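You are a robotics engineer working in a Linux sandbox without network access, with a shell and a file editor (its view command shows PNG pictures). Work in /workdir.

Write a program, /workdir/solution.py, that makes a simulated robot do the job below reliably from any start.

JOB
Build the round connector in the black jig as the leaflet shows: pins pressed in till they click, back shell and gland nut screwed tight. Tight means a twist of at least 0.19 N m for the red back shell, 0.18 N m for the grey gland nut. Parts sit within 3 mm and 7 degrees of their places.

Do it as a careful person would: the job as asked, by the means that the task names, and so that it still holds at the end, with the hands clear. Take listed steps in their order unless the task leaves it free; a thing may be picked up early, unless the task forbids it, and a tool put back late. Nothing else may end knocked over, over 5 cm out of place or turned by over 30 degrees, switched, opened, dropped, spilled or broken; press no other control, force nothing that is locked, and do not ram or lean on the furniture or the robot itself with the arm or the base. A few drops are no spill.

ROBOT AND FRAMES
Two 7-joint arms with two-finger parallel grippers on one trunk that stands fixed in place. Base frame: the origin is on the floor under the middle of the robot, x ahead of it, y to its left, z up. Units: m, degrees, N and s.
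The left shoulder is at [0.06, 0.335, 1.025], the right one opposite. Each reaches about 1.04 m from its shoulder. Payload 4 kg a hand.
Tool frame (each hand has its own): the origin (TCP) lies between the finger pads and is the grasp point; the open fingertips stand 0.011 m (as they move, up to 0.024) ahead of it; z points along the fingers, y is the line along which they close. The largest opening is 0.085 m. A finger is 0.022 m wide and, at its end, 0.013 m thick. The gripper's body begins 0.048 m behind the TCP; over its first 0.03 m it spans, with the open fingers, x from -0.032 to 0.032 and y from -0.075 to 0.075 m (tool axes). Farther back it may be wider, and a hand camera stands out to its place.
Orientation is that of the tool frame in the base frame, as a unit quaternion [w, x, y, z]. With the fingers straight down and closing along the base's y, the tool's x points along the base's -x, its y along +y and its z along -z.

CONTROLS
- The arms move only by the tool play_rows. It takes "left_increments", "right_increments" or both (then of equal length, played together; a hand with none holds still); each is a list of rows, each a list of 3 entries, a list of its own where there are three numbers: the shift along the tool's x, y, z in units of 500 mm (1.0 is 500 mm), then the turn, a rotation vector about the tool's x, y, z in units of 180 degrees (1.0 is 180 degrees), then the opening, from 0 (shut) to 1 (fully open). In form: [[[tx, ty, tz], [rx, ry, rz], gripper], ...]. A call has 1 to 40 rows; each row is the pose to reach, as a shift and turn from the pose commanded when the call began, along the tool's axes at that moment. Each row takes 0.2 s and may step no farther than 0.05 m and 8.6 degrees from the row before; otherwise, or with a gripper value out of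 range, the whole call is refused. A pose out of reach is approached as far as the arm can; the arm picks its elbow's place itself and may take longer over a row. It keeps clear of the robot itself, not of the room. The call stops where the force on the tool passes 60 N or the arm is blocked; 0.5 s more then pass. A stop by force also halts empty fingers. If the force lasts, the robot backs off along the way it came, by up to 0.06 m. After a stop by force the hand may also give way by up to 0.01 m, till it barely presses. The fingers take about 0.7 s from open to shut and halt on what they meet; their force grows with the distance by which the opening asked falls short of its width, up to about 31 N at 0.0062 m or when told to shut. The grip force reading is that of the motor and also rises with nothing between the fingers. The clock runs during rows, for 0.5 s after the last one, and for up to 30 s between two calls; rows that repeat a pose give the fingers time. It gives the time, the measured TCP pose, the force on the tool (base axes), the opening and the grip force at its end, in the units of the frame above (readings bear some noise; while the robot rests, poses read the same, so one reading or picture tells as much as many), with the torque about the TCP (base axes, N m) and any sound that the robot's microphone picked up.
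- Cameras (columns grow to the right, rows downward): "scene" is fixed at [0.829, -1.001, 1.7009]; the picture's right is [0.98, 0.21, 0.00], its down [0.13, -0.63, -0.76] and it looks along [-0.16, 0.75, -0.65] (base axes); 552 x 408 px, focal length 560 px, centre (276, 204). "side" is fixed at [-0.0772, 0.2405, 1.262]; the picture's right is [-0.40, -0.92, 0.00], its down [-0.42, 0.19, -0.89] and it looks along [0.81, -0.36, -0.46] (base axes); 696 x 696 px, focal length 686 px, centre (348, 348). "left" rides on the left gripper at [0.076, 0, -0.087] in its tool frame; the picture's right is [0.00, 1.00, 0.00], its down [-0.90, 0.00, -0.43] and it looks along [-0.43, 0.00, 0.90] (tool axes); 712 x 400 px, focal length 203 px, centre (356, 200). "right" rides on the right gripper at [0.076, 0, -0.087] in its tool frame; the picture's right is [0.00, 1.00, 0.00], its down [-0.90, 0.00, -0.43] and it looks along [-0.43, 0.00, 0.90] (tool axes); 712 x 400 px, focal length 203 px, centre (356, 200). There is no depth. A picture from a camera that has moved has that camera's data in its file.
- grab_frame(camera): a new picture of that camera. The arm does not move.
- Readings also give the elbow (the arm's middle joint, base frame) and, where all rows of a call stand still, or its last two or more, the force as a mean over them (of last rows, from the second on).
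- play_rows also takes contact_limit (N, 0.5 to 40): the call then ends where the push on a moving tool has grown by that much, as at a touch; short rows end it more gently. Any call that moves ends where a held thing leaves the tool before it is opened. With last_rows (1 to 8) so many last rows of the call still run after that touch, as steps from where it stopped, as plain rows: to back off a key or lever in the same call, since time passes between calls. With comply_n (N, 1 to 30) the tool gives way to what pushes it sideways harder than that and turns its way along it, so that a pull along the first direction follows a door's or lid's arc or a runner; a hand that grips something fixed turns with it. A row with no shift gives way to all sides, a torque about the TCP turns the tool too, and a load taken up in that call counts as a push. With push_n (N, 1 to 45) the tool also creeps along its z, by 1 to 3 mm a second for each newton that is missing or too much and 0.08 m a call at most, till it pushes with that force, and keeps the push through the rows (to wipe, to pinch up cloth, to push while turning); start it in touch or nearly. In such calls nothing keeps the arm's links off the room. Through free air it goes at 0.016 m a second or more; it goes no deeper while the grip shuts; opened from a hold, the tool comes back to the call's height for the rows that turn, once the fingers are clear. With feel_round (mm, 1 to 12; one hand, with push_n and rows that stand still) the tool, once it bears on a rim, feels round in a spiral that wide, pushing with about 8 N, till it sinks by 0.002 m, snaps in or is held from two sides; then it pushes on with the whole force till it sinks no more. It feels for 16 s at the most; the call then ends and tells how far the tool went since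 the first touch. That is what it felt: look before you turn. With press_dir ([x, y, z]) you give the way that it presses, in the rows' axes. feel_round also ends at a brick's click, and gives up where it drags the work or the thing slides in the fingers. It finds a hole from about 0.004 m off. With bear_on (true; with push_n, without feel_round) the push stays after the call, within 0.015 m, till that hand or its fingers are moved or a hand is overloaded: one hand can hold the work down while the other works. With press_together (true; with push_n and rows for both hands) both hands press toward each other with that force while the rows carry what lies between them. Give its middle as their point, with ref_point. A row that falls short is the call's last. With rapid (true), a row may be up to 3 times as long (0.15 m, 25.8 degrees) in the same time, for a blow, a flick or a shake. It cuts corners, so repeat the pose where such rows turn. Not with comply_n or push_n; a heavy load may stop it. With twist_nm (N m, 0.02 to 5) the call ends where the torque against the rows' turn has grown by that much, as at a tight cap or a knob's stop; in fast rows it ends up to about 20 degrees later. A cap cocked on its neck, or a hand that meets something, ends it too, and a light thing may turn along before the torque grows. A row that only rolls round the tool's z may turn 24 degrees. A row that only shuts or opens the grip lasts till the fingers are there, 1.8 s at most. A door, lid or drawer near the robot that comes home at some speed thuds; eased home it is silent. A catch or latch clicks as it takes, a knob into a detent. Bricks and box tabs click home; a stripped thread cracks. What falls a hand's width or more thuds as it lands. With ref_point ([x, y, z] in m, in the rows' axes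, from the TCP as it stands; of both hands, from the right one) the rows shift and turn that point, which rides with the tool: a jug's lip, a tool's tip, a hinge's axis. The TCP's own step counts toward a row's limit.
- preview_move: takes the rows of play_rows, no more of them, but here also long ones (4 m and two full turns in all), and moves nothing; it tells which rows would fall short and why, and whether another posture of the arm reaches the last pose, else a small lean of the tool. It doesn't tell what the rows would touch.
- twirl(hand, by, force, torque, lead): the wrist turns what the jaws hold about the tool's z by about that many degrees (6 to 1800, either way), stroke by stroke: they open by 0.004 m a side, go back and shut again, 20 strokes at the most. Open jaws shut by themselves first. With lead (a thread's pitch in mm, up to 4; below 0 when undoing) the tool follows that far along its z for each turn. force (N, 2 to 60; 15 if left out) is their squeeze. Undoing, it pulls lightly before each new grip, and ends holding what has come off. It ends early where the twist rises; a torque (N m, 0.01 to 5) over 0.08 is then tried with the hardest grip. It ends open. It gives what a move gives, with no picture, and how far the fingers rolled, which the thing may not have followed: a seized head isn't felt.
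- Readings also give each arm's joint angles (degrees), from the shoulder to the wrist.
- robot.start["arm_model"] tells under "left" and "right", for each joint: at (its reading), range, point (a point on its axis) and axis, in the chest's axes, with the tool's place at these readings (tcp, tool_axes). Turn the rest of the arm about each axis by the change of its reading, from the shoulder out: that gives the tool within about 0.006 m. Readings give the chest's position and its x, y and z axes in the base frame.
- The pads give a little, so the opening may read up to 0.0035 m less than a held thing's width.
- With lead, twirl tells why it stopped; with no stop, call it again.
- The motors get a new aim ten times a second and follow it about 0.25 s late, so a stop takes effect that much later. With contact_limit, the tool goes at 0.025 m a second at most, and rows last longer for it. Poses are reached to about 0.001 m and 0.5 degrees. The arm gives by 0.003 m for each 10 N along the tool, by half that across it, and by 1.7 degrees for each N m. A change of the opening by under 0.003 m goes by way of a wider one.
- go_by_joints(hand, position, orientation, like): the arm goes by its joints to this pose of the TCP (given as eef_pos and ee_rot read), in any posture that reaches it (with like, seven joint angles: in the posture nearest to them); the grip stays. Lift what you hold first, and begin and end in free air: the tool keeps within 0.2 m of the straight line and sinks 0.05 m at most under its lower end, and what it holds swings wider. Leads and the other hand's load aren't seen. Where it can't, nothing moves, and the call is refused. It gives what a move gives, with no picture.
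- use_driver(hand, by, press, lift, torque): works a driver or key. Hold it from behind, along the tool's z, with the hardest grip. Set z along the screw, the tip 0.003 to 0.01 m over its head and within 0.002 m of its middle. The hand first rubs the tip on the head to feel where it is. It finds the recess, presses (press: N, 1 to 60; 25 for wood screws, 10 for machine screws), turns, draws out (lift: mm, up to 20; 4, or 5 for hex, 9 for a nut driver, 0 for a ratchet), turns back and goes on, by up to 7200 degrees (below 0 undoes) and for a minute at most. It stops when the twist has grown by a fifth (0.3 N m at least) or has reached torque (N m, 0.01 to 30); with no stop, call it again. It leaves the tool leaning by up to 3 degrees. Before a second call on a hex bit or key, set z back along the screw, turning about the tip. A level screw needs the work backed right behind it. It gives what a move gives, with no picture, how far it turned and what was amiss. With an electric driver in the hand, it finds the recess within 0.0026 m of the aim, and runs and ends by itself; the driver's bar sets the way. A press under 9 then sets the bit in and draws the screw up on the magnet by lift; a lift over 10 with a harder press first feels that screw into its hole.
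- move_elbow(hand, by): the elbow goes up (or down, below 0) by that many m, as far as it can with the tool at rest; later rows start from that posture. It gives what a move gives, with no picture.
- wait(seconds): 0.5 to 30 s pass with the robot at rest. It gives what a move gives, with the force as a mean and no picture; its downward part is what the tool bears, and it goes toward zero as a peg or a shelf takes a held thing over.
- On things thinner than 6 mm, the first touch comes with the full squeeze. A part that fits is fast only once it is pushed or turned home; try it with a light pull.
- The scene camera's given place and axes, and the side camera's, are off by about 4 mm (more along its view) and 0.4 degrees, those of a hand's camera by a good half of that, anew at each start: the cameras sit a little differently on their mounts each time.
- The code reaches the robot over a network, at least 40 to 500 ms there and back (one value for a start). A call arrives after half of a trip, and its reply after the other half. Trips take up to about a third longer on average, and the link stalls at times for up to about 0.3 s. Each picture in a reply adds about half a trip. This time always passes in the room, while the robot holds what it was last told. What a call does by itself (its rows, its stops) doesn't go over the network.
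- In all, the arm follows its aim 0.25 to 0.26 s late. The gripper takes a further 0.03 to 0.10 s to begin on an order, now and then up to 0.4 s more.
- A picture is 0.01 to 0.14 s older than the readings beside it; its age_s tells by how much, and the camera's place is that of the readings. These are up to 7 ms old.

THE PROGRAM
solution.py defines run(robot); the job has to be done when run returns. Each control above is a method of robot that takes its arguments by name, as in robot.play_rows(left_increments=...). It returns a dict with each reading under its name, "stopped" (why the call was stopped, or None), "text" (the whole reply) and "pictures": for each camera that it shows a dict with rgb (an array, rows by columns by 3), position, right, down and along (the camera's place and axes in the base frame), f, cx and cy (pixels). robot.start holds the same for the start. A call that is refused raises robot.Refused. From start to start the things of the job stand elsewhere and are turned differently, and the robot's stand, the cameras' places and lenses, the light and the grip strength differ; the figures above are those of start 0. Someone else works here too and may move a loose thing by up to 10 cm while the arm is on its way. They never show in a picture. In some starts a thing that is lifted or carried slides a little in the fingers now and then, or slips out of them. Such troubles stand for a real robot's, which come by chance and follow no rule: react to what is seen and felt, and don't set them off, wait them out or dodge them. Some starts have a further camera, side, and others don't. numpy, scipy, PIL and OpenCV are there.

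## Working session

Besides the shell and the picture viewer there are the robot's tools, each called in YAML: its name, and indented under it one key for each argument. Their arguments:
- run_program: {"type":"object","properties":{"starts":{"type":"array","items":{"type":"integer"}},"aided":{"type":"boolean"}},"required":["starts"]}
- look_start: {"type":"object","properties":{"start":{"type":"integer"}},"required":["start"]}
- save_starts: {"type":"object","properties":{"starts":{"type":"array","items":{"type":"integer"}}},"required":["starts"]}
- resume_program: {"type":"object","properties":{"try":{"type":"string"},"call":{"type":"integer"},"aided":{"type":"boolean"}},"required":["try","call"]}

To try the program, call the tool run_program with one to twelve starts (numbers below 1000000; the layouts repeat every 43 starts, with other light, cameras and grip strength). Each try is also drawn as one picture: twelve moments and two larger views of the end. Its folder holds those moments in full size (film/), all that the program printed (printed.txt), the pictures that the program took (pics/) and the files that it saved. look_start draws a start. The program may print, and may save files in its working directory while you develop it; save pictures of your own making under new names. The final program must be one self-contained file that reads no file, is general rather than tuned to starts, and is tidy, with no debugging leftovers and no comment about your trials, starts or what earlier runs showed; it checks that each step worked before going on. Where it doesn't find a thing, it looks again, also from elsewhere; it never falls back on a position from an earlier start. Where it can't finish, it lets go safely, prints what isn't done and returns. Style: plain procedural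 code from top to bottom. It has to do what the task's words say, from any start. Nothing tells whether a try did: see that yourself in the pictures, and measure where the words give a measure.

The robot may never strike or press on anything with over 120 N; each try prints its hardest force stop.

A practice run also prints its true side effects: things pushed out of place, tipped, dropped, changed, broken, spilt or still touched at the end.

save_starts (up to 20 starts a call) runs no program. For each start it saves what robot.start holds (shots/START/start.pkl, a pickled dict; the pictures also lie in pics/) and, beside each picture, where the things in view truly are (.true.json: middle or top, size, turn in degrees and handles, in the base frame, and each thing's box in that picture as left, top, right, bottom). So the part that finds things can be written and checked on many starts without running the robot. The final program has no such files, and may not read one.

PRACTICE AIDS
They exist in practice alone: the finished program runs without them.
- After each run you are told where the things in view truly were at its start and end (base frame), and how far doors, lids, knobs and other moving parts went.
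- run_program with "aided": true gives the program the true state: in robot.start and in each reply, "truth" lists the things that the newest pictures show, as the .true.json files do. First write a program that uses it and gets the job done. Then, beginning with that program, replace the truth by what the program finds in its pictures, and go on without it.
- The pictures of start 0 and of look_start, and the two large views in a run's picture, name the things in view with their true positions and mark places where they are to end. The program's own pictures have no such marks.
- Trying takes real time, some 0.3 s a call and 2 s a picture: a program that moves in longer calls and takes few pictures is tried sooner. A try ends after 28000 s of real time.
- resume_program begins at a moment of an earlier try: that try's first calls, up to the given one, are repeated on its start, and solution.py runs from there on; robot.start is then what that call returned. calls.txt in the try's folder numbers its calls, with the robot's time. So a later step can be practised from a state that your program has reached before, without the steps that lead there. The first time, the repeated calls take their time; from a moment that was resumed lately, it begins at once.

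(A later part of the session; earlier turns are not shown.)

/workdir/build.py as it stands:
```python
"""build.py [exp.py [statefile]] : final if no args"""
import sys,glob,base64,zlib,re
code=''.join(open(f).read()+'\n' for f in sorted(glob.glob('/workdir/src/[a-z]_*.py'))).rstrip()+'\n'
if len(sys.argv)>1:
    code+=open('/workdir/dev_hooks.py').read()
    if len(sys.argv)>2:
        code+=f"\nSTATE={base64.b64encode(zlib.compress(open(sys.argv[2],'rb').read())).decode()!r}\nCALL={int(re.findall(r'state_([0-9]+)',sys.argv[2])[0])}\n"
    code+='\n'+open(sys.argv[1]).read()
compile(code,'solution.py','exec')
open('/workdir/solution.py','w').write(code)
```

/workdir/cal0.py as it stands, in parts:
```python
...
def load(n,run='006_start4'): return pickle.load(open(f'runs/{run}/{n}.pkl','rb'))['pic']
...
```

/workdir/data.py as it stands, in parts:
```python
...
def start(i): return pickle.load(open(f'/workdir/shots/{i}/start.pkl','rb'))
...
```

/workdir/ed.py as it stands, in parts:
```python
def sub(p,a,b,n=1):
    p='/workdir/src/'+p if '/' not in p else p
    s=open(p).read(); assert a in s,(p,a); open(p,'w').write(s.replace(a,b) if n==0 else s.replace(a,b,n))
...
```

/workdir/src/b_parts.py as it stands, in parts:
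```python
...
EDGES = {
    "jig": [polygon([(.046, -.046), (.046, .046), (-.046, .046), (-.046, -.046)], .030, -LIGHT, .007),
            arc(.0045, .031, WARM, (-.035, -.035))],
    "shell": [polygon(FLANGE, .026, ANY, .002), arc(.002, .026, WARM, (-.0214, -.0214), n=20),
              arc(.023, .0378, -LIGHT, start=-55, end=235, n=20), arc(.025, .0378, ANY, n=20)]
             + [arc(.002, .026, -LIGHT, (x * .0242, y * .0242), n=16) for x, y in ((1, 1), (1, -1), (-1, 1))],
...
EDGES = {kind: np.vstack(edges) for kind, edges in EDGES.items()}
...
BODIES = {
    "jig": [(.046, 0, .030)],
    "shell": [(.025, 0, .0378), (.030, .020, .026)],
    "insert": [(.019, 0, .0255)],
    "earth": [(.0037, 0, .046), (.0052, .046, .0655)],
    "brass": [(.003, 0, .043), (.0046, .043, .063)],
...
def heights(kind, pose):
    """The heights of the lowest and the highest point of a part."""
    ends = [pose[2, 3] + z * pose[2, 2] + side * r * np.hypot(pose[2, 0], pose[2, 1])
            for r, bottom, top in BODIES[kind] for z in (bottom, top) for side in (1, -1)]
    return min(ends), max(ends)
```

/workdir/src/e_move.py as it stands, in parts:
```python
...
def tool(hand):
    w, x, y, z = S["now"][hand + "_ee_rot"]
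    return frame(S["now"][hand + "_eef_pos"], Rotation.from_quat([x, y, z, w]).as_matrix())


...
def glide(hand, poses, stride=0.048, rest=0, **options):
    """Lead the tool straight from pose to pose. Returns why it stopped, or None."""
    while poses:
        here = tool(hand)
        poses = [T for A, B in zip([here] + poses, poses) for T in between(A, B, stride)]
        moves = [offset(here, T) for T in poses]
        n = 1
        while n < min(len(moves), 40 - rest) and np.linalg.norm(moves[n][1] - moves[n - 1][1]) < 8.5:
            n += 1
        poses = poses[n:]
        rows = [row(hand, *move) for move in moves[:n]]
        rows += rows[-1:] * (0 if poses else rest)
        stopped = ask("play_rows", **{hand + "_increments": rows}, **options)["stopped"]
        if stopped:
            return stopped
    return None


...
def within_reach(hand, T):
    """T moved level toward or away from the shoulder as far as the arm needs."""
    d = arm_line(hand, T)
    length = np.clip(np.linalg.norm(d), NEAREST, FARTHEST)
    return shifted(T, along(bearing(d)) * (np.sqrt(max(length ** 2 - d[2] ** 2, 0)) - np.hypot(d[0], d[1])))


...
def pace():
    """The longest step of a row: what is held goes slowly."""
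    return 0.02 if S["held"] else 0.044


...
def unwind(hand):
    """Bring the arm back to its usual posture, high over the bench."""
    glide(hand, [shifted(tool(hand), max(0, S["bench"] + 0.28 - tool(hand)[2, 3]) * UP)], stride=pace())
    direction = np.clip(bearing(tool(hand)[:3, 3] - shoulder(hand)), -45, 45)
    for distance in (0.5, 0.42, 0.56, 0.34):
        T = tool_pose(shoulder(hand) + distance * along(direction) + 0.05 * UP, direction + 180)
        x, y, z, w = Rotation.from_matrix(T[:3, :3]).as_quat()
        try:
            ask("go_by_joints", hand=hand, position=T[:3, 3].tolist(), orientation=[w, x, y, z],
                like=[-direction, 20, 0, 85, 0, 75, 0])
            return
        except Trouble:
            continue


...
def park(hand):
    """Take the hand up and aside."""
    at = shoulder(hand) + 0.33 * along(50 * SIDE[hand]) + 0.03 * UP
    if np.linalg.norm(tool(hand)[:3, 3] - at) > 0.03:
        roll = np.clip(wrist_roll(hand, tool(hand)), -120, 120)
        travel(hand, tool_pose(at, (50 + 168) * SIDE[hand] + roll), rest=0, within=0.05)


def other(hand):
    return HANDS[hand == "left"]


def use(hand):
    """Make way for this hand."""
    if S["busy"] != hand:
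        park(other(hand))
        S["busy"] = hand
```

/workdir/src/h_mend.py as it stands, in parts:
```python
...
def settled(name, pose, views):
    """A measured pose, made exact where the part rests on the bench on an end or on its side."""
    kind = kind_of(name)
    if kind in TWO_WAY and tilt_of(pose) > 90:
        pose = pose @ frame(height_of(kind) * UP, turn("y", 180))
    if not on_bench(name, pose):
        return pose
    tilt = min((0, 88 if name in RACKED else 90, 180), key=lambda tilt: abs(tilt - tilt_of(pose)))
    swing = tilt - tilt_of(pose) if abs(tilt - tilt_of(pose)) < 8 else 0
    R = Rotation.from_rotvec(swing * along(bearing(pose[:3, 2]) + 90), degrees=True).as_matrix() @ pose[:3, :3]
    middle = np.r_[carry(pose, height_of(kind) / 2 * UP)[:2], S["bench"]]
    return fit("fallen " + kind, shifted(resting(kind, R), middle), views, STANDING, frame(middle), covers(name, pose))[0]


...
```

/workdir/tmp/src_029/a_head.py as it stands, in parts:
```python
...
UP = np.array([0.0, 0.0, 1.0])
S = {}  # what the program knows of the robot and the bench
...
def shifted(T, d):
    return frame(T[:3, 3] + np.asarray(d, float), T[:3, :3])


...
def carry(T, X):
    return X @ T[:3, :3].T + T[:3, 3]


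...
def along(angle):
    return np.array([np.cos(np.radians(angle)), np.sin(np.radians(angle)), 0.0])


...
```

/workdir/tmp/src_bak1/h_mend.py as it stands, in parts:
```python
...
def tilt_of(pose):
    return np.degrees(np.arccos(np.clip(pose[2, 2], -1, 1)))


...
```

```bash
cd /workdir && python - <<'E'
import pickle,glob,numpy as np
for f in sorted(glob.glob('shots/*/start.pkl'),key=lambda f:int(f.split('/')[1])):
    d=pickle.load(open(f,'rb'))
    print(f.split('/')[1],np.round(d['left_joint angles']).astype(int),np.round(d['right_joint angles']).astype(int),np.round(d['left_eef_pos'],2))
print(d['arm_model']['left'])
E
head -12 runs/029_start26/printed.txt | cut -c1-300
```

```text
0 [ -4  17 -39  83  11  83 145] [-17  18 -55  84  15  86 142] [0.43 0.16 1.08]
1 [-31  25 -60  83  21  84 151] [  8  23 -32  84  12  77 139] [0.47 0.27 1.07]
2 [  30   26   54   85  -21   80 -156] [ 36  17  -8  88   2  75 136] [0.51 0.37 1.04]
3 [ 31  40  -6  42   4  98 145] [  -6   29   35   83  -17   73 -138] [0.54 0.01 1.09]
4 [ -8  15 -39  88  10  80 148] [-18  29 -48  90  23  71 146] [0.42 0.18 1.07]
5 [  2  17 -32  85   9  80 146] [-32  30 -71  80  28  90 144] [0.43 0.15 1.06]
6 [128 -43  78  93  42  96 132] [  0  33 -39  76  21  77 142] [0.45 0.31 1.06]
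7 [  40   27   63   96  -25   73 -151] [  6  23 -35  81  13  80 139] [0.48 0.35 0.99]
8 [ 50  36  10  50  -6  94 138] [  22   14   53   90  -12   82 -148] [ 0.45 -0.07  1.07]
9 [114 -35  76  93  34  95 143] [  3  33 -37  71  20  82 142] [0.41 0.35 1.09]
10 [-11  25 -39  80  16  81 152] [  0  20 -39  81  13  83 141] [0.5  0.22 1.05]
11 [-10  16 -22  94   6  71 168] [  0  22 -42  82  15  81 138] [0.46 0.29 1.02]
12 [-44  32 -80  89  31  86 143] [ -8  18 -45  82  12  86 143] [0.46 0.3  1.06]
13 [-14  29 -46  84  21  76 146] [-28  30 -66  81  27  86 144] [0.5  0.21 1.01]
14 [ -5  19 -22  85   7  77 162] [-14  30 -50  80  23  80 144] [0.48 0.25 1.04]
15 [-30  35 -67  91  33  76 138] [ -2  19 -39  86  12  79 142] [0.48 0.25 0.99]
16 [-16  26 -46  83  19  79 149] [-14  30 -47  87  23  73 144] [0.49 0.23 1.04]
17 [-18  26 -47  84  19  78 150] [-10  32 -46  82  23  76 143] [0.49 0.23 1.03]
18 [ -8  16 -21  86   6  79 166] [  1  22 -42  80  15  82 138] [0.47 0.27 1.06]
19 [-40  52 -88  82  52  93 137] [  9  35 -32  68  18  81 141] [0.53 0.33 1.  ]
20 [  4  22 -37  82  13  80 139] [-38  38 -80  91  38  84 135] [0.45 0.12 1.06]
21 [ -2  20 -22  82   7  80 161] [-24  32 -58  90  28  74 142] [0.49 0.23 1.06]
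22 [  2  19 -36  79  11  86 142] [-29  38 -75  86  37  84 134] [0.44 0.13 1.09]
23 [  4  18 -32  81  10  84 144] [-22  31 -60  81  27  83 142] [0.44 0.14 1.08]
24 [  29   28   48   85  -21   76 -160] [ -12   25   33   77  -13   82 -135] [0.53 0.34 1.01]
25 [-45  32 -80  90  31  85 143] [-11  33 -48  84  24  74 141] [0.45 0.3  1.05]
26 [115 -39  74  95  38  96 139] [ 37  15  -6  80   2  85 137] [0.41 0.35 1.08]
27 [-19  26 -48  86  19  77 150] [-31  33 -69  89  31  80 140] [0.49 0.24 1.03]
28 [-20  26 -48  85  19  78 150] [-12  32 -48  85  24  74 142] [0.49 0.24 1.04]
29 [-22  30 -38  82  19  74 163] [ -2  32 -38  78  20  76 143] [0.54 0.32 1.  ]
30 [114 -31  83  95  31  89 148] [  2  31 -34  73  17  81 144] [0.42 0.35 1.08]
31 [-40  48 -87  80  48  94 140] [  7  22 -33  82  12  79 140] [0.52 0.33 1.03]
32 [  4  34 -36  73  20  79 141] [-42  41 -87  93  41  86 132] [0.53 0.12 1.01]
33 [ 17  23 -22  79   8  80 141] [-28  32 -69  79  30  88 141] [0.45 0.09 1.05]
34 [-13  25 -42  79  16  82 151] [-16  30 -53  80  23  82 144] [0.5  0.22 1.06]
35 [ -9  19 -25  88   8  75 163] [  8  21 -30  84  11  77 141] [0.48 0.26 1.03]
36 [-46  26 -74  91  26  82 150] [ 11  36 -30  70  17  79 141] [0.45 0.31 1.05]
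37 [-20  20 -60  84  17  86 140] [ -2  31 -39  75  19  80 144] [0.42 0.18 1.09]
38 [ -8  18 -24  86   7  77 163] [  0  21 -40  84  13  81 140] [0.48 0.26 1.05]
39 [128 -46  79  87  46 100 137] [ 18  23 -21  78   8  81 141] [0.48 0.34 1.07]
{'at': [128.23, -46.5, 79.06, 86.59, 46.41, 100.21, 136.6], 'range': [[-175.0, 175.0], [-126.0, 126.0], [-175.0, 175.0], [2.0, 145.0], [-175.0, 175.0], [-117.0, 117.0], [-175.0, 175.0]], 'point': [[0.06, 0.33, -0.1284], [0.0642, 0.3267, 0.0], [0.1637, 0.4426, 0.1448], [0.2545, 0.5598, 0.2942], [0.4001, 0.4165, 0.3359], [0.4758, 0.3448, 0.3548], [0.4759, 0.3447, 0.1873]], 'axis': [[0.0, 0.0, -1.0], [0.7855, -0.6189, 0.0], [0.4489, 0.5698, 0.6883], [0.5674, 0.4133, -0.7122], [0.7158, -0.6752, 0.1784], [0.6861, 0.7275, 0.0006], [0.0012, -0.0003, -1.0]], 'slides': [False, False, False, False, False, False, False], 'tcp': [0.476, 0.3446, 0.0453], 'tool_axes': [[-1.0, -0.0013, -0.0012], [-0.0013, 1.0, -0.0003], [0.0012, -0.0003, -1.0]]}
[0 0s] survey 0.7450000000000001 {'leaflet': '(735.0 337.5 745.0 y-39.0 t0.0)', 'jig': '(607.5 112.5 745.0 y-0.0 t0.0)', 'rack': '(437.5 207.5 745.0 y148.0 t0.0)', 'earth': '(437.5 207.5 749.0 y148.0 t0.0)', 'back': '(770.0 7.5 745.0 y-0.0 t0.0)', 'insert': '(572.5 205.0 745.0 y-0.0 t0.0)', 'spacer'
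[13 43s] play_rows {'stopped': 'TOUCH z793.8'} [-0.3, 0.1, 0.7] w 0.0
[14 44s] play_rows {'push': "{'push_n': 3} z793.8"} [-0.5, 0.8, 2.8] w 0.0
[15 45s] calibrated left (608.1 113.2 739.7 y-45.1 t0.0) [ 1.63  1.9   1.62 -0.23  0.72  1.59] 0.91
[15 45s] survey 0.7396636479149832 {'leaflet': '(732.5 345.0 739.7 y-39.0 t0.0)', 'jig': '(608.1 113.2 739.7 y-45.1 t0.0)', 'rack': '(440.0 207.5 739.7 y148.0 t0.0)', 'earth': '(440.0 207.5 743.7 y148.0 t0.0)', 'back': '(770.0 5.0 739.7 y-0.0 t0.0)', 'insert': '(575.0 205.0 739.7 y-0.0 t0.0)', 'spac
[15 45s] checkpoint shell
[15 45s] choose shell left (462.5 347.5 788.7 y-90.0 t180.0) False
[17 62s] look_for shell True (463.2 342.5 739.7 y-66.8 t0.0) q 0.8
[17 62s]        ERR [ 0.2 -0.5 -0.3] tilt 0 dyaw 0.2
[17 62s] choose shell left (463.2 342.5 788.7 y-135.0 t180.0) False
[19 66s] look_for shell True (463.0 342.6 739.7 y-66.8 t0.0) q 0.74
[19 66s]        ERR [-0.  -0.4 -0.3] tilt 0 dyaw 0.2
```

```bash
cd /workdir && python - <<'E'
from ed import *
sub('src/e_move.py','''    glide(hand, [shifted(tool(hand), max(0, S["bench"] + 0.28 - tool(hand)[2, 3]) * UP)], stride=pace())
''','''    here = tool(hand)
    glide(hand, [within_reach(hand, shifted(here, z * UP)) for z in np.arange(0, S["bench"] + 0.35 - here[2, 3], 0.02)])
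''')
sub('src/e_move.py','distance * along(direction) + 0.05 * UP','distance * along(direction) + 0.06 * UP')
sub('src/e_move.py','''    """Make way for this hand."""
    if S["busy"] != hand:
        park(other(hand))
        S["busy"] = hand''','''    """Make way for this hand, and free a shoulder that is turned the wrong way round."""
    if S["busy"] != hand:
        park(other(hand))
        S["busy"] = hand
    if S["now"][hand + "_joint angles"][1] < 0:
        unwind(hand)''')
sub('src/b_parts.py','''            for r, bottom, top in BODIES[kind] for z in (bottom, top) for side in (1, -1)]
    return min(ends), max(ends)''','''            for r, bottom, top in BODIES[kind] for z in (bottom, top) for side in (1, -1)]
    ends = np.r_[ends, carry(pose, EDGES["fallen " + kind][:, :3])[:, 2]]
    return ends.min(), ends.max()''')
sub('src/h_mend.py','if abs(tilt - tilt_of(pose)) < 8 else 0','if abs(tilt - tilt_of(pose)) < (4 if tilt == 90 else 8) else 0')
E
grep -n "heights" src/*.py | cut -c1-140; tail -c 300 src/e_move.py; python build.py chaos_loose.py
```

```text
src/b_parts.py:136:def heights(kind, pose):
src/b_parts.py:137:    """The heights of the lowest and the highest point of a part."""
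src/c_see.py:175:    heights, errors = np.arange(0.60, 0.90, 0.005), []
src/c_see.py:176:    for z in heights:
src/c_see.py:182:    return float(heights[np.argmin(errors)])
src/e_move.py:213:    fall = np.array([[max(heights(kind_of(held["name"]), T @ held["pose"])[0] - S["bench"] - 0.01, 0)] for T in way])
src/g_hand.py:81:    return heights(kind_of(name), S["things"][name])[1] - lowest_corner(T, GRIPS[kind_of(name)][0])
src/g_hand.py:92:    return heights(kind_of(name), pose)[0] < S["bench"] + 0.0045 and apart(pose, S["things"]["jig"]) > 0.02
src/g_hand.py:227:    return shifted(pose, -heights(kind, pose)[0] * UP)
src/h_mend.py:206:    low = heights(kind, pose)[0]
src/h_mend.py:255:    return shifted(T, max(0, heights(kind_of(name), part)[0] + 0.001 - lowest_corner(T, width)) * UP)
 other(hand):
    return HANDS[hand == "left"]


def use(hand):
    """Make way for this hand, and free a shoulder that is turned the wrong way round."""
    if S["busy"] != hand:
        park(other(hand))
        S["busy"] = hand
    if S["now"][hand + "_joint angles"][1] < 0:
        unwind(hand)
```

```bash
cd /workdir && sed -i 's/    heights, errors = np.arange(0.60/    levels, errors = np.arange(0.60/; s/    for z in heights:/    for z in levels:/; s/return float(heights\[np.argmin/return float(levels[np.argmin/' src/c_see.py && python build.py chaos_loose.py
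```

```text
(no output)
```

run_program:
  starts: [26,27,29,6,34,35,36,37,38,39]
  aided: true

```text
start 26: the program ran to its end; ended at 1345 s after 567 calls; force stops 0; side effects: none; picture: runs/030_start26/film.png
truly, at the start (base frame, m): flanged shell middle [0.463, 0.343, 0.759], turned -67.0 degrees; orange insert middle [0.578, 0.203, 0.753], turned -128.0 degrees; white pin spacer middle [0.702, -0.093, 0.746], turned 85.0 degrees; black rubber seal middle [0.765, -0.129, 0.751], turned 133.0 degrees; yellow clamp ring middle [0.526, 0.065, 0.746], turned 15.0 degrees; green earth pin middle [0.44, 0.206, 0.777], turned -32.0 degrees; brass pin middle [0.383, 0.242, 0.778], turned -32.0 degrees; brass pin middle [0.412, 0.224, 0.778], turned -32.0 degrees; brass pin middle [0.469, 0.189, 0.778], turned -32.0 degrees; brass pin middle [0.498, 0.171, 0.778], turned -32.0 degrees; red back shell middle [0.772, 0.003, 0.778], turned 130.0 degrees; grey gland nut middle [0.581, -0.006, 0.753], turned -36.0 degrees; pin rack middle [0.44, 0.206, 0.765], turned -32.0 degrees; leaflet middle [0.737, 0.345, 0.873], turned -38.0 degrees
truly, at the end (base frame, m): flanged shell middle [0.608, 0.113, 0.763], turned -44.0 degrees; orange insert middle [0.609, 0.114, 0.783], turned -44.0 degrees; white pin spacer middle [0.608, 0.113, 0.802], turned -152.0 degrees; black rubber seal middle [0.608, 0.113, 0.845], turned 98.0 degrees; yellow clamp ring middle [0.609, 0.114, 0.852], turned 97.0 degrees; green earth pin middle [0.618, 0.123, 0.783], turned 16.0 degrees; brass pin middle [0.621, 0.107, 0.785], turned -31.0 degrees; brass pin middle [0.606, 0.099, 0.785], turned -46.0 degrees; brass pin middle [0.594, 0.11, 0.785],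 turned -31.0 degrees; brass pin middle [0.602, 0.126, 0.785], turned -93.0 degrees; red back shell middle [0.608, 0.113, 0.808], turned 158.0 degrees; grey gland nut middle [0.608, 0.113, 0.849], turned -42.0 degrees; door lever middle [0.538, 0.837, 1.021], turned to -0.0 degrees (shut 0.0, open 40.0)
truly, parts that move: door lever turns from 0 (shut) to 40 (open) degrees: -0 at the start, -0 to -0 on the way, -0 at the end
-0.71  0.87  0.34] ERR [ 0.1 -0.1  0.4] tilt 0 dyaw -0.0
The connector is built.
=============================================================================================================================================================================================================================================================================================================================================================================================================================================================================================================================================================================================================================================================================================================================================================================================================================================================================================================================================================================================================================================================================================================================================================================================================================================================================================================================================================================================================================================================================================================================================================================================================================================================================================================================================================================================================================================================================================================================================================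=================================================================================================================================================================================================================================================================================================================================================================================================================================================================================================================================== built 12 t 1345.3

start 27: the program ran to its end; ended at 1646 s after 624 calls; force stops 0; side effects: none; picture: runs/030_start27/film.png
truly, at the start (base frame, m): flanged shell middle [0.532, -0.188, 0.759], turned 34.0 degrees; orange insert middle [0.421, 0.005, 0.753], turned 33.0 degrees; white pin spacer middle [0.641, -0.252, 0.746], turned -4.0 degrees; black rubber seal middle [0.671, -0.112, 0.751], turned 152.0 degrees; yellow clamp ring middle [0.682, 0.023, 0.746], turned -69.0 degrees; green earth pin middle [0.439, 0.123, 0.777], turned -63.0 degrees; brass pin middle [0.409, 0.184, 0.778], turned -63.0 degrees; brass pin middle [0.424, 0.153, 0.778], turned -63.0 degrees; brass pin middle [0.454, 0.092, 0.778], turned -63.0 degrees; brass pin middle [0.47, 0.062, 0.778], turned -63.0 degrees; red back shell middle [0.778, -0.156, 0.778], turned 96.0 degrees; grey gland nut middle [0.733, -0.245, 0.753], turned 140.0 degrees; pin rack middle [0.439, 0.123, 0.765], turned -63.0 degrees; leaflet middle [0.807, 0.106, 0.873], turned -43.0 degrees; door lever middle [0.503, 0.66, 1.021], turned to -0.0 degrees (shut 0.0, open 40.0)
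truly, at the end (base frame, m): flanged shell middle [0.573, -0.063, 0.763], turned -45.0 degrees; orange insert middle [0.574, -0.062, 0.783], turned -46.0 degrees; white pin spacer middle [0.573, -0.063, 0.802], turned 26.0 degrees; black rubber seal middle [0.573, -0.064, 0.845], turned 168.0 degrees; yellow clamp ring middle [0.573, -0.064, 0.852], turned -118.0 degrees; green earth pin middle [0.583, -0.053, 0.783], turned -90.0 degrees; brass pin middle [0.586, -0.07, 0.785], turned -76.0 degrees; brass pin middle [0.57, -0.077, 0.785], turned -61.0 degrees; brass pin middle [0.559, -0.065, 0.785], turned -78.0 degrees; brass pin middle [0.567, -0.05, 0.785], turned -75.0 degrees; red back shell middle [0.573, -0.063, 0.808], turned 111.0 degrees; grey gland nut middle [0.573, -0.063, 0.849], turned 160.0 degrees; door lever middle [0.503, 0.66, 1.021], turned to -0.0 degrees (shut 0.0, open 40.0); door middle [0.298, 0.864, 0.999], turned to 0.0 degrees (shut 0.0, open 100.0)
truly, parts that move: door lever turns from 0 (shut) to 40 (open) degrees: -0 at the start, -0 to -0 on the way, -0 at the end; door turns from 0 (shut) to 100 (open) degrees: 0 at the start, 0 to 0 on the way, 0 at the end
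-0.31  0.6   0.18] ERR [-0.6 -0.7  0.3] tilt 0 dyaw -0.0
The connector is built.
===============================================================================================================================================================================================================================================================================================================================================================================================================================================================================================================================================================================================================================================================================================================================================================================================================================================================================================================================================================================================================================================================================================================================================================================================================================================================================================================================================================================================================================================================================================================================================================================================================================================================================================================================================================================================================================================================================================================================================================================================================================================================================================================================================================================================================================================================================================================================================================================================================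================================================================================= built 12 t 1645.5

start 29: the program ran to its end; ended at 1641 s after 601 calls; force stops 0; side effects: none; picture: runs/030_start29/film.png
truly, at the start (base frame, m): flanged shell middle [0.426, 0.013, 0.759], turned -125.0 degrees; orange insert middle [0.37, 0.075, 0.753], turned 180.0 degrees; white pin spacer middle [0.675, -0.237, 0.746], turned 25.0 degrees; black rubber seal middle [0.677, 0.067, 0.751], turned 6.0 degrees; yellow clamp ring middle [0.492, -0.062, 0.746], turned -93.0 degrees; green earth pin middle [0.49, 0.2, 0.777], turned -62.0 degrees; brass pin middle [0.458, 0.26, 0.778], turned -62.0 degrees; brass pin middle [0.474, 0.23, 0.778], turned -62.0 degrees; brass pin middle [0.506, 0.17, 0.778], turned -62.0 degrees; brass pin middle [0.522, 0.14, 0.778], turned -62.0 degrees; red back shell middle [0.59, -0.128, 0.778], turned 66.0 degrees; grey gland nut middle [0.743, -0.131, 0.753], turned -170.0 degrees; pin rack middle [0.49, 0.2, 0.765], turned -62.0 degrees; leaflet middle [0.754, 0.227, 0.873], turned -40.0 degrees; door lever middle [0.503, 0.731, 1.021], turned to -0.0 degrees (shut 0.0, open 40.0)
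truly, at the end (base frame, m): flanged shell middle [0.573, 0.007, 0.763], turned -44.0 degrees; orange insert middle [0.574, 0.008, 0.783], turned -44.0 degrees; white pin spacer middle [0.573, 0.007, 0.802], turned 28.0 degrees; black rubber seal middle [0.572, 0.007, 0.845], turned -47.0 degrees; yellow clamp ring middle [0.572, 0.006, 0.852], turned -77.0 degrees; green earth pin middle [0.583, 0.017, 0.783], turned -93.0 degrees; brass pin middle [0.586, 0.001, 0.785], turned -80.0 degrees; brass pin middle [0.571, -0.007, 0.785], turned -78.0 degrees; brass pin middle [0.558, 0.004, 0.785], turned -73.0 degrees; brass pin middle [0.566, 0.02, 0.785], turned -65.0 degrees; red back shell middle [0.573, 0.007, 0.808], turned 66.0 degrees; grey gland nut middle [0.573, 0.007, 0.849], turned -107.0 degrees; door lever middle [0.503, 0.731, 1.021], turned to -0.0 degrees (shut 0.0, open 40.0); door middle [0.298, 0.935, 0.999], turned to 0.0 degrees (shut 0.0, open 100.0)
truly, parts that move: door lever turns from 0 (shut) to 40 (open) degrees: -0 at the start, -0 to -0 on the way, -0 at the end; door turns from 0 (shut) to 100 (open) degrees: 0 at the start, 0 to 0 on the way, 0 at the end
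f [0.63 0.78 0.29] ERR [-0.3  0.2  0.2] tilt 0 dyaw -0.0
The connector is built.
===============================================================================================================================================================================================================================================================================================================================================================================================================================================================================================================================================================================================================================================================================================================================================================================================================================================================================================================================================================================================================================================================================================================================================================================================================================================================================================================================================================================================================================================================================================================================================================================================================================================================================================================================================================================================================================================================================================================================================================================================================================================================================================================================================================================================================================================================================================================================================================================================================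================================================================================= built 12 t 1640.5

start 6: the program ran to its end; ended at 1385 s after 604 calls; force stops 0; side effects: pc nut on the floor; picture: runs/030_start6/film.png
truly, at the start (base frame, m): flanged shell middle [0.459, 0.006, 0.759], turned 139.0 degrees; orange insert middle [0.571, -0.097, 0.753], turned -55.0 degrees; white pin spacer middle [0.63, 0.004, 0.746], turned -151.0 degrees; black rubber seal middle [0.792, -0.012, 0.751], turned 135.0 degrees; yellow clamp ring middle [0.669, 0.164, 0.746], turned -94.0 degrees; green earth pin middle [0.362, 0.192, 0.777], turned -42.0 degrees; brass pin middle [0.312, 0.237, 0.778], turned -42.0 degrees; brass pin middle [0.337, 0.214, 0.778], turned -42.0 degrees; brass pin middle [0.387, 0.169, 0.778], turned -42.0 degrees; brass pin middle [0.413, 0.146, 0.778], turned -42.0 degrees; red back shell middle [0.785, -0.12, 0.778], turned 100.0 degrees; grey gland nut middle [0.653, -0.142, 0.753], turned -85.0 degrees; pin rack middle [0.362, 0.192, 0.765], turned -42.0 degrees; leaflet middle [0.802, 0.256, 0.873], turned -42.0 degrees
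truly, at the end (base frame, m): flanged shell middle [0.573, 0.078, 0.763], turned -45.0 degrees; orange insert middle [0.575, 0.079, 0.783], turned -44.0 degrees; white pin spacer middle [0.574, 0.078, 0.802], turned -152.0 degrees; black rubber seal middle [0.573, 0.077, 0.845], turned 167.0 degrees; yellow clamp ring middle [0.574, 0.078, 0.852], turned -74.0 degrees; green earth pin middle [0.584, 0.088, 0.783], turned -89.0 degrees; brass pin middle [0.587, 0.071, 0.785], turned -68.0 degrees; brass pin middle [0.572, 0.063, 0.785], turned -62.0 degrees; brass pin middle [0.559, 0.075, 0.785], turned -73.0 degrees; brass pin middle [0.567, 0.091, 0.785], turned -58.0 degrees; red back shell middle [0.573, 0.078, 0.808], turned 132.0 degrees; grey gland nut middle [1.636, -0.88, 0.021], turned 100.0 degrees; door lever middle [0.503, 0.801, 1.021], turned to -0.0 degrees (shut 0.0, open 40.0); door middle [0.298, 1.006, 0.999], turned to 0.0 degrees (shut 0.0, open 100.0)
truly, parts that move: door lever turns from 0 (shut) to 40 (open) degrees: -0 at the start, -0 to -0 on the way, -0 at the end; door turns from 0 (shut) to 100 (open) degrees: 0 at the start, 0 to 0 on the way, 0 at the end
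heckpoint mishap
The hand could not be parked: there is no free way for the hand
===============================================================================================================================================================================================================================================================================================================================================================================================================================================================================================================================================================================================================================================================================================================================================================================================================================================================================================================================================================================================================================================================================================================================================================================================================================================================================================================================================================================================================================================================================================================================================================================================================================================================================================================================================================================================================================================================================================================================================================================================================================================================================================================================================================================================================================================================================================================================================================================================================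================================================================================= built 11 t 1384.4

start 34: the program ran to its end; ended at 715 s after 325 calls; force stops 0; side effects: pc back on the floor; picture: runs/030_start34/film.png
truly, at the start (base frame, m): flanged shell middle [0.433, 0.248, 0.759], turned 150.0 degrees; orange insert middle [0.3, 0.065, 0.753], turned 116.0 degrees; white pin spacer middle [0.706, -0.191, 0.746], turned 26.0 degrees; black rubber seal middle [0.644, -0.156, 0.751], turned 143.0 degrees; yellow clamp ring middle [0.644, 0.022, 0.746], turned -131.0 degrees; green earth pin middle [0.486, 0.098, 0.777], turned -37.0 degrees; brass pin middle [0.431, 0.138, 0.778], turned -37.0 degrees; brass pin middle [0.458, 0.118, 0.778], turned -37.0 degrees; brass pin middle [0.513, 0.077, 0.778], turned -37.0 degrees; brass pin middle [0.54, 0.057, 0.778], turned -37.0 degrees; red back shell middle [0.429, -0.007, 0.778], turned 77.0 degrees; grey gland nut middle [0.763, -0.263, 0.753], turned -165.0 degrees; pin rack middle [0.486, 0.098, 0.765], turned -37.0 degrees; leaflet middle [0.731, 0.152, 0.873], turned -40.0 degrees; door lever middle [0.503, 0.66, 1.021], turned to -0.0 degrees (shut 0.0, open 40.0)
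truly, at the end (base frame, m): flanged shell middle [0.573, -0.064, 0.763], turned -45.0 degrees; orange insert middle [0.574, -0.063, 0.783], turned -44.0 degrees; white pin spacer middle [0.572, -0.065, 0.802], turned 27.0 degrees; black rubber seal middle [0.644, -0.156, 0.751], turned 143.0 degrees; yellow clamp ring middle [0.644, 0.022, 0.746], turned -131.0 degrees; green earth pin middle [0.583, -0.054, 0.783], turned 7.0 degrees; brass pin middle [0.586, -0.071, 0.785], turned -51.0 degrees; brass pin middle [0.571, -0.078, 0.785], turned -66.0 degrees; brass pin middle [0.558, -0.067, 0.785], turned -56.0 degrees; brass pin middle [0.566, -0.051, 0.785], turned -35.0 degrees; red back shell middle [-0.091, 0.33, 0.03], turned -83.0 degrees; grey gland nut middle [0.763, -0.263, 0.753], turned -165.0 degrees; door lever middle [0.503, 0.66, 1.021], turned to -0.0 degrees (shut 0.0, open 40.0); door middle [0.298, 0.864, 0.999], turned to 0.0 degrees (shut 0.0, open 100.0)
truly, parts that move: door lever turns from 0 (shut) to 40 (open) degrees: -0 at the start, -0 to -0 on the way, -0 at the end; door turns from 0 (shut) to 100 (open) degrees: 0 at the start, 0 to 0 on the way, 0 at the end
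aw': -83.0, 'tilt': 90, 'foot_top_z': [0.0, 0.059]}]}
[323 708s] checkpoint mishap
=============================================================================================================================================================================================================================================================================================================================================================================================================================================================================================================================================================================================================================================================================================================================================================================================================================================================================================================================================================================================================================================================================================================================================================================================================================================================================================================================================================================================================================================================================================================================================================================================================================================================================================================================================================================================================================================================================================================================================================================================================================================================================================================================================================================================================================================================================================================================================================================================================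=================================================================================== built 8 t 715.3

start 35: the program ran to its end; ended at 1516 s after 652 calls; force stops 0; side effects: none; picture: runs/030_start35/film.png
truly, at the start (base frame, m): flanged shell middle [0.729, -0.017, 0.759], turned -104.0 degrees; orange insert middle [0.485, 0.019, 0.753], turned 119.0 degrees; white pin spacer middle [0.553, -0.025, 0.746], turned -6.0 degrees; black rubber seal middle [0.682, -0.07, 0.751], turned 135.0 degrees; yellow clamp ring middle [0.771, -0.228, 0.746], turned 46.0 degrees; green earth pin middle [0.429, 0.16, 0.777], turned -39.0 degrees; brass pin middle [0.376, 0.203, 0.778], turned -39.0 degrees; brass pin middle [0.402, 0.182, 0.778], turned -39.0 degrees; brass pin middle [0.455, 0.139, 0.778], turned -39.0 degrees; brass pin middle [0.482, 0.117, 0.778], turned -39.0 degrees; red back shell middle [0.902, -0.031, 0.778], turned 103.0 degrees; grey gland nut middle [0.809, -0.127, 0.753], turned -113.0 degrees; pin rack middle [0.429, 0.16, 0.765], turned -39.0 degrees; leaflet middle [0.735, 0.297, 0.873], turned -49.0 degrees
truly, at the end (base frame, m): flanged shell middle [0.608, 0.042, 0.763], turned -44.0 degrees; orange insert middle [0.609, 0.043, 0.783], turned -44.0 degrees; white pin spacer middle [0.608, 0.042, 0.802], turned 25.0 degrees; black rubber seal middle [0.609, 0.042, 0.845], turned -129.0 degrees; yellow clamp ring middle [0.609, 0.042, 0.852], turned 89.0 degrees; green earth pin middle [0.618, 0.053, 0.783], turned 4.0 degrees; brass pin middle [0.621, 0.036, 0.785], turned -62.0 degrees; brass pin middle [0.606, 0.028, 0.785], turned -60.0 degrees; brass pin middle [0.594, 0.04, 0.785], turned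 -63.0 degrees; brass pin middle [0.601, 0.055, 0.785], turned -46.0 degrees; red back shell middle [0.608, 0.042, 0.808], turned 177.0 degrees; grey gland nut middle [0.608, 0.042, 0.849], turned -111.0 degrees; door lever middle [0.538, 0.766, 1.021], turned to -0.0 degrees (shut 0.0, open 40.0); door middle [0.334, 0.97, 0.999], turned to 0.0 degrees (shut 0.0, open 100.0)
truly, parts that move: door lever turns from 0 (shut) to 40 (open) degrees: -0 at the start, -0 to -0 on the way, -0 at the end; door turns from 0 (shut) to 100 (open) degrees: 0 at the start, 0 to 0 on the way, 0 at the end
-0.29 -0.06  0.24] ERR [-0.  -0.1  0.4] tilt 0 dyaw -0.0
The connector is built.
==================================================================================================================================================================================================================================================================================================================================================================================================================================================================================================================================================================================================================================================================================================================================================================================================================================================================================================================================================================================================================================================================================================================================================================================================================================================================================================================================================================================================================================================================================================================================================================================================================================================================================================================================================================================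============================================================================================================================================================================================================================================================================================================================================================================================================================================================================================================================================================================================================================================================================================================== built 12 t 1515.6

start 36: the program ran to its end; ended at 1478 s after 525 calls; force stops 0; side effects: none; picture: runs/030_start36/film.png
truly, at the start (base frame, m): flanged shell middle [0.376, 0.099, 0.759], turned -153.0 degrees; orange insert middle [0.302, 0.233, 0.753], turned 61.0 degrees; white pin spacer middle [0.618, -0.087, 0.746], turned -147.0 degrees; black rubber seal middle [0.742, 0.079, 0.751], turned 76.0 degrees; yellow clamp ring middle [0.506, 0.012, 0.746], turned 76.0 degrees; green earth pin middle [0.456, 0.227, 0.777], turned -53.0 degrees; brass pin middle [0.415, 0.281, 0.778], turned -53.0 degrees; brass pin middle [0.435, 0.254, 0.778], turned -53.0 degrees; brass pin middle [0.476, 0.2, 0.778], turned -53.0 degrees; brass pin middle [0.496, 0.173, 0.778], turned -53.0 degrees; red back shell middle [0.782, -0.137, 0.778], turned 172.0 degrees; grey gland nut middle [0.684, -0.201, 0.753], turned -108.0 degrees; pin rack middle [0.456, 0.227, 0.765], turned -53.0 degrees; leaflet middle [0.746, 0.292, 0.873], turned -49.0 degrees
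truly, at the end (base frame, m): flanged shell middle [0.573, 0.078, 0.763], turned -44.0 degrees; orange insert middle [0.574, 0.079, 0.783], turned -44.0 degrees; white pin spacer middle [0.572, 0.078, 0.802], turned -79.0 degrees; black rubber seal middle [0.599, 0.146, 0.751], turned -151.0 degrees; yellow clamp ring middle [0.506, 0.012, 0.746], turned 76.0 degrees; green earth pin middle [0.583, 0.088, 0.783], turned -97.0 degrees; brass pin middle [0.585, 0.072, 0.785], turned -61.0 degrees; brass pin middle [0.57, 0.064, 0.785], turned -77.0 degrees; brass pin middle [0.558, 0.076, 0.785], turned -64.0 degrees; brass pin middle [0.566, 0.091, 0.785], turned -44.0 degrees; red back shell middle [0.573, 0.078, 0.808], turned -175.0 degrees; grey gland nut middle [0.684, -0.201, 0.753], turned -108.0 degrees; door lever middle [0.503, 0.801, 1.021], turned to -0.0 degrees (shut 0.0, open 40.0); door middle [0.298, 1.006, 0.999], turned to 0.0 degrees (shut 0.0, open 100.0)
truly, parts that move: door lever turns from 0 (shut) to 40 (open) degrees: -0 at the start, -0 to -0 on the way, -0 at the end; door turns from 0 (shut) to 100 (open) degrees: 0 at the start, 0 to 0 on the way, 0 at the end
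-151.0, 'tilt': 90, 'foot_top_z': [0.739, 0.763]}]}
[523 1471s] checkpoint mishap
==============================================================================================================================================================================================================================================================================================================================================================================================================================================================================================================================================================================================================================================================================================================================================================================================================================================================================================================================================================================================================================================================================================================================================================================================================================================================================================================================================================================================================================================================================================================================================================================================================================================================================================================================================================================================================================================================================================================================================================================================================================================================================================================================================================================================================================================================================================================================================================================================================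================================================================================== built 9 t 1477.5

start 37: the program ran to its end; ended at 1291 s after 550 calls; force stops 0; side effects: none; picture: runs/030_start37/film.png
truly, at the start (base frame, m): flanged shell middle [0.614, -0.124, 0.759], turned 145.0 degrees; orange insert middle [0.385, 0.008, 0.753], turned 151.0 degrees; white pin spacer middle [0.456, -0.026, 0.746], turned 106.0 degrees; black rubber seal middle [0.745, -0.074, 0.751], turned 169.0 degrees; yellow clamp ring middle [0.747, -0.222, 0.746], turned -95.0 degrees; green earth pin middle [0.454, 0.197, 0.777], turned -80.0 degrees; brass pin middle [0.443, 0.264, 0.778], turned -80.0 degrees; brass pin middle [0.448, 0.231, 0.778], turned -80.0 degrees; brass pin middle [0.46, 0.164, 0.778], turned -80.0 degrees; brass pin middle [0.465, 0.13, 0.778], turned -80.0 degrees; red back shell middle [0.695, -0.013, 0.778], turned 147.0 degrees; grey gland nut middle [0.708, -0.145, 0.753], turned 59.0 degrees; pin rack middle [0.454, 0.197, 0.765], turned -80.0 degrees; leaflet middle [0.755, 0.198, 0.873], turned -37.0 degrees
truly, at the end (base frame, m): flanged shell middle [0.573, 0.007, 0.763], turned -44.0 degrees; orange insert middle [0.573, 0.009, 0.783], turned -44.0 degrees; white pin spacer middle [0.572, 0.008, 0.802], turned 100.0 degrees; black rubber seal middle [0.573, 0.008, 0.845], turned 166.0 degrees; yellow clamp ring middle [0.573, 0.008, 0.852], turned -112.0 degrees; green earth pin middle [0.583, 0.018, 0.783], turned -101.0 degrees; brass pin middle [0.585, 0.001, 0.785], turned -54.0 degrees; brass pin middle [0.57, -0.007, 0.785], turned -87.0 degrees; brass pin middle [0.558, 0.005, 0.785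], turned -117.0 degrees; brass pin middle [0.566, 0.02, 0.785], turned -84.0 degrees; red back shell middle [0.573, 0.007, 0.808], turned -51.0 degrees; grey gland nut middle [0.573, 0.007, 0.849], turned 41.0 degrees; door lever middle [0.503, 0.731, 1.021], turned to -0.0 degrees (shut 0.0, open 40.0); door middle [0.298, 0.935, 0.999], turned to 0.0 degrees (shut 0.0, open 100.0)
truly, parts that move: door lever turns from 0 (shut) to 40 (open) degrees: -0 at the start, -0 to -0 on the way, -0 at the end; door turns from 0 (shut) to 100 (open) degrees: 0 at the start, 0 to 0 on the way, 0 at the end
-0.3   0.7   0.16] ERR [-0.7 -0.1  0.2] tilt 0 dyaw -0.0
The connector is built.
==========================================================================================================================================================================================================================================================================================================================================================================================================================================================================================================================================================================================================================================================================================================================================================================================================================================================================================================================================================================================================================================================================================================================================================================================================================================================================================================================================================================================================================================================================================================================================================================================================================================================================================================================================================================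====================================================================================================================================================================================================================================================================================================================================================================================================================================================================================================================================================================================================================================================================================================================== built 12 t 1290.8

start 38: the program ran to its end; ended at 1639 s after 712 calls; force stops 0; side effects: none; picture: runs/030_start38/film.png
truly, at the start (base frame, m): flanged shell middle [0.456, 0.131, 0.759], turned 20.0 degrees; orange insert middle [0.374, 0.235, 0.753], turned 145.0 degrees; white pin spacer middle [0.855, -0.196, 0.746], turned -140.0 degrees; black rubber seal middle [0.764, -0.208, 0.751], turned 90.0 degrees; yellow clamp ring middle [0.785, 0.017, 0.746], turned 148.0 degrees; green earth pin middle [0.585, 0.221, 0.777], turned -77.0 degrees; brass pin middle [0.569, 0.288, 0.778], turned -77.0 degrees; brass pin middle [0.577, 0.254, 0.778], turned -77.0 degrees; brass pin middle [0.592, 0.188, 0.778], turned -77.0 degrees; brass pin middle [0.6, 0.155, 0.778], turned -77.0 degrees; red back shell middle [0.832, -0.051, 0.778], turned -116.0 degrees; grey gland nut middle [0.709, -0.103, 0.753], turned -87.0 degrees; pin rack middle [0.585, 0.221, 0.765], turned -77.0 degrees
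truly, at the end (base frame, m): flanged shell middle [0.679, 0.042, 0.763], turned -44.0 degrees; orange insert middle [0.68, 0.043, 0.783], turned -44.0 degrees; white pin spacer middle [0.679, 0.042, 0.802], turned -116.0 degrees; black rubber seal middle [0.679, 0.042, 0.845], turned 147.0 degrees; yellow clamp ring middle [0.68, 0.042, 0.852], turned 84.0 degrees; green earth pin middle [0.689, 0.053, 0.783], turned -94.0 degrees; brass pin middle [0.692, 0.036, 0.785], turned -79.0 degrees; brass pin middle [0.677, 0.028, 0.785], turned -96.0 degrees; brass pin middle [0.665, 0.04, 0.785], turned -80.0 degrees; brass pin middle [0.672, 0.055, 0.785], turned -92.0 degrees; red back shell middle [0.679, 0.042, 0.808], turned -65.0 degrees; grey gland nut middle [0.679, 0.042, 0.849], turned -154.0 degrees; door middle [0.404, 0.97, 0.999], turned to 0.0 degrees (shut 0.0, open 100.0)
truly, parts that move: door turns from 0 (shut) to 100 (open) degrees: 0 at the start, 0 to 0 on the way, 0 at the end; door lever turns from 0 (shut) to 40 (open) degrees: -0 at the start, -0 to -0 on the way, -0 at the end
[-0.27  0.04  0.13] ERR [-0.4  0.2  0.1] tilt 0 dyaw 0.0
The connector is built.
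================================================================================================================================================================================================================================================================================================================================================================================================================================================================================================================================================================================================================================================================================================================================================================================================================================================================================================================================================================================================================================================================================================================================================================================================================================================================================================================================================================================================================================================================================================================================================================================================================================================================================================================================================================================================================================================================================================================================================================================================================================================================================================================================================================================================================================================================================================================================================================================================================================================================================================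 built 12 t 1638.8

start 39: the program ran to its end; ended at 1474 s after 549 calls; force stops 0; side effects: none; picture: runs/030_start39/film.png
truly, at the start (base frame, m): flanged shell middle [0.451, 0.071, 0.759], turned -19.0 degrees; orange insert middle [0.466, 0.187, 0.753], turned -25.0 degrees; white pin spacer middle [0.708, -0.103, 0.746], turned -13.0 degrees; black rubber seal middle [0.71, 0.066, 0.751], turned -6.0 degrees; yellow clamp ring middle [0.754, -0.156, 0.746], turned 52.0 degrees; green earth pin middle [0.571, 0.217, 0.777], turned -45.0 degrees; brass pin middle [0.523, 0.265, 0.778], turned -45.0 degrees; brass pin middle [0.547, 0.241, 0.778], turned -45.0 degrees; brass pin middle [0.594, 0.193, 0.778], turned -45.0 degrees; brass pin middle [0.618, 0.168, 0.778], turned -45.0 degrees; red back shell middle [0.964, -0.075, 0.778], turned 44.0 degrees; grey gland nut middle [0.527, 0.026, 0.753], turned 38.0 degrees; pin rack middle [0.571, 0.217, 0.765], turned -45.0 degrees; leaflet middle [0.772, 0.247, 0.873], turned -39.0 degrees; door lever middle [0.573, 0.731, 1.021], turned to -0.0 degrees (shut 0.0, open 40.0)
truly, at the end (base frame, m): flanged shell middle [0.643, 0.007, 0.763], turned -44.0 degrees; orange insert middle [0.645, 0.009, 0.783], turned -44.0 degrees; white pin spacer middle [0.644, 0.007, 0.802], turned -44.0 degrees; black rubber seal middle [0.643, 0.007, 0.845], turned -16.0 degrees; yellow clamp ring middle [0.643, 0.007, 0.852], turned 34.0 degrees; green earth pin middle [0.654, 0.018, 0.783], turned -95.0 degrees; brass pin middle [0.657, 0.001, 0.785], turned -65.0 degrees; brass pin middle [0.642, -0.007, 0.785], turned -80.0 degrees; brass pin middle [0.63, 0.005, 0.785],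 turned -53.0 degrees; brass pin middle [0.637, 0.02, 0.785], turned -61.0 degrees; red back shell middle [0.643, 0.007, 0.808], turned 91.0 degrees; grey gland nut middle [0.643, 0.007, 0.849], turned 36.0 degrees; door lever middle [0.573, 0.731, 1.021], turned to -0.0 degrees (shut 0.0, open 40.0); door middle [0.369, 0.935, 0.999], turned to 0.0 degrees (shut 0.0, open 100.0)
truly, parts that move: door lever turns from 0 (shut) to 40 (open) degrees: -0 at the start, -0 to -0 on the way, -0 at the end; door turns from 0 (shut) to 100 (open) degrees: 0 at the start, 0 to 0 on the way, 0 at the end
f [-0.19 -0.5   0.07] ERR [0.5 0.2 0.2] tilt 0 dyaw -0.0
The connector is built.
==============================================================================================================================================================================================================================================================================================================================================================================================================================================================================================================================================================================================================================================================================================================================================================================================================================================================================================================================================================================================================================================================================================================================================================================================================================================================================================================================================================================================================================================================================================================================================================================================================================================================================================================================================================================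================================================================================================================================================================================================================================================================================================================================================================================================================================================================================================================================================================================================================================================================================================================== built 12 t 1474.0
```

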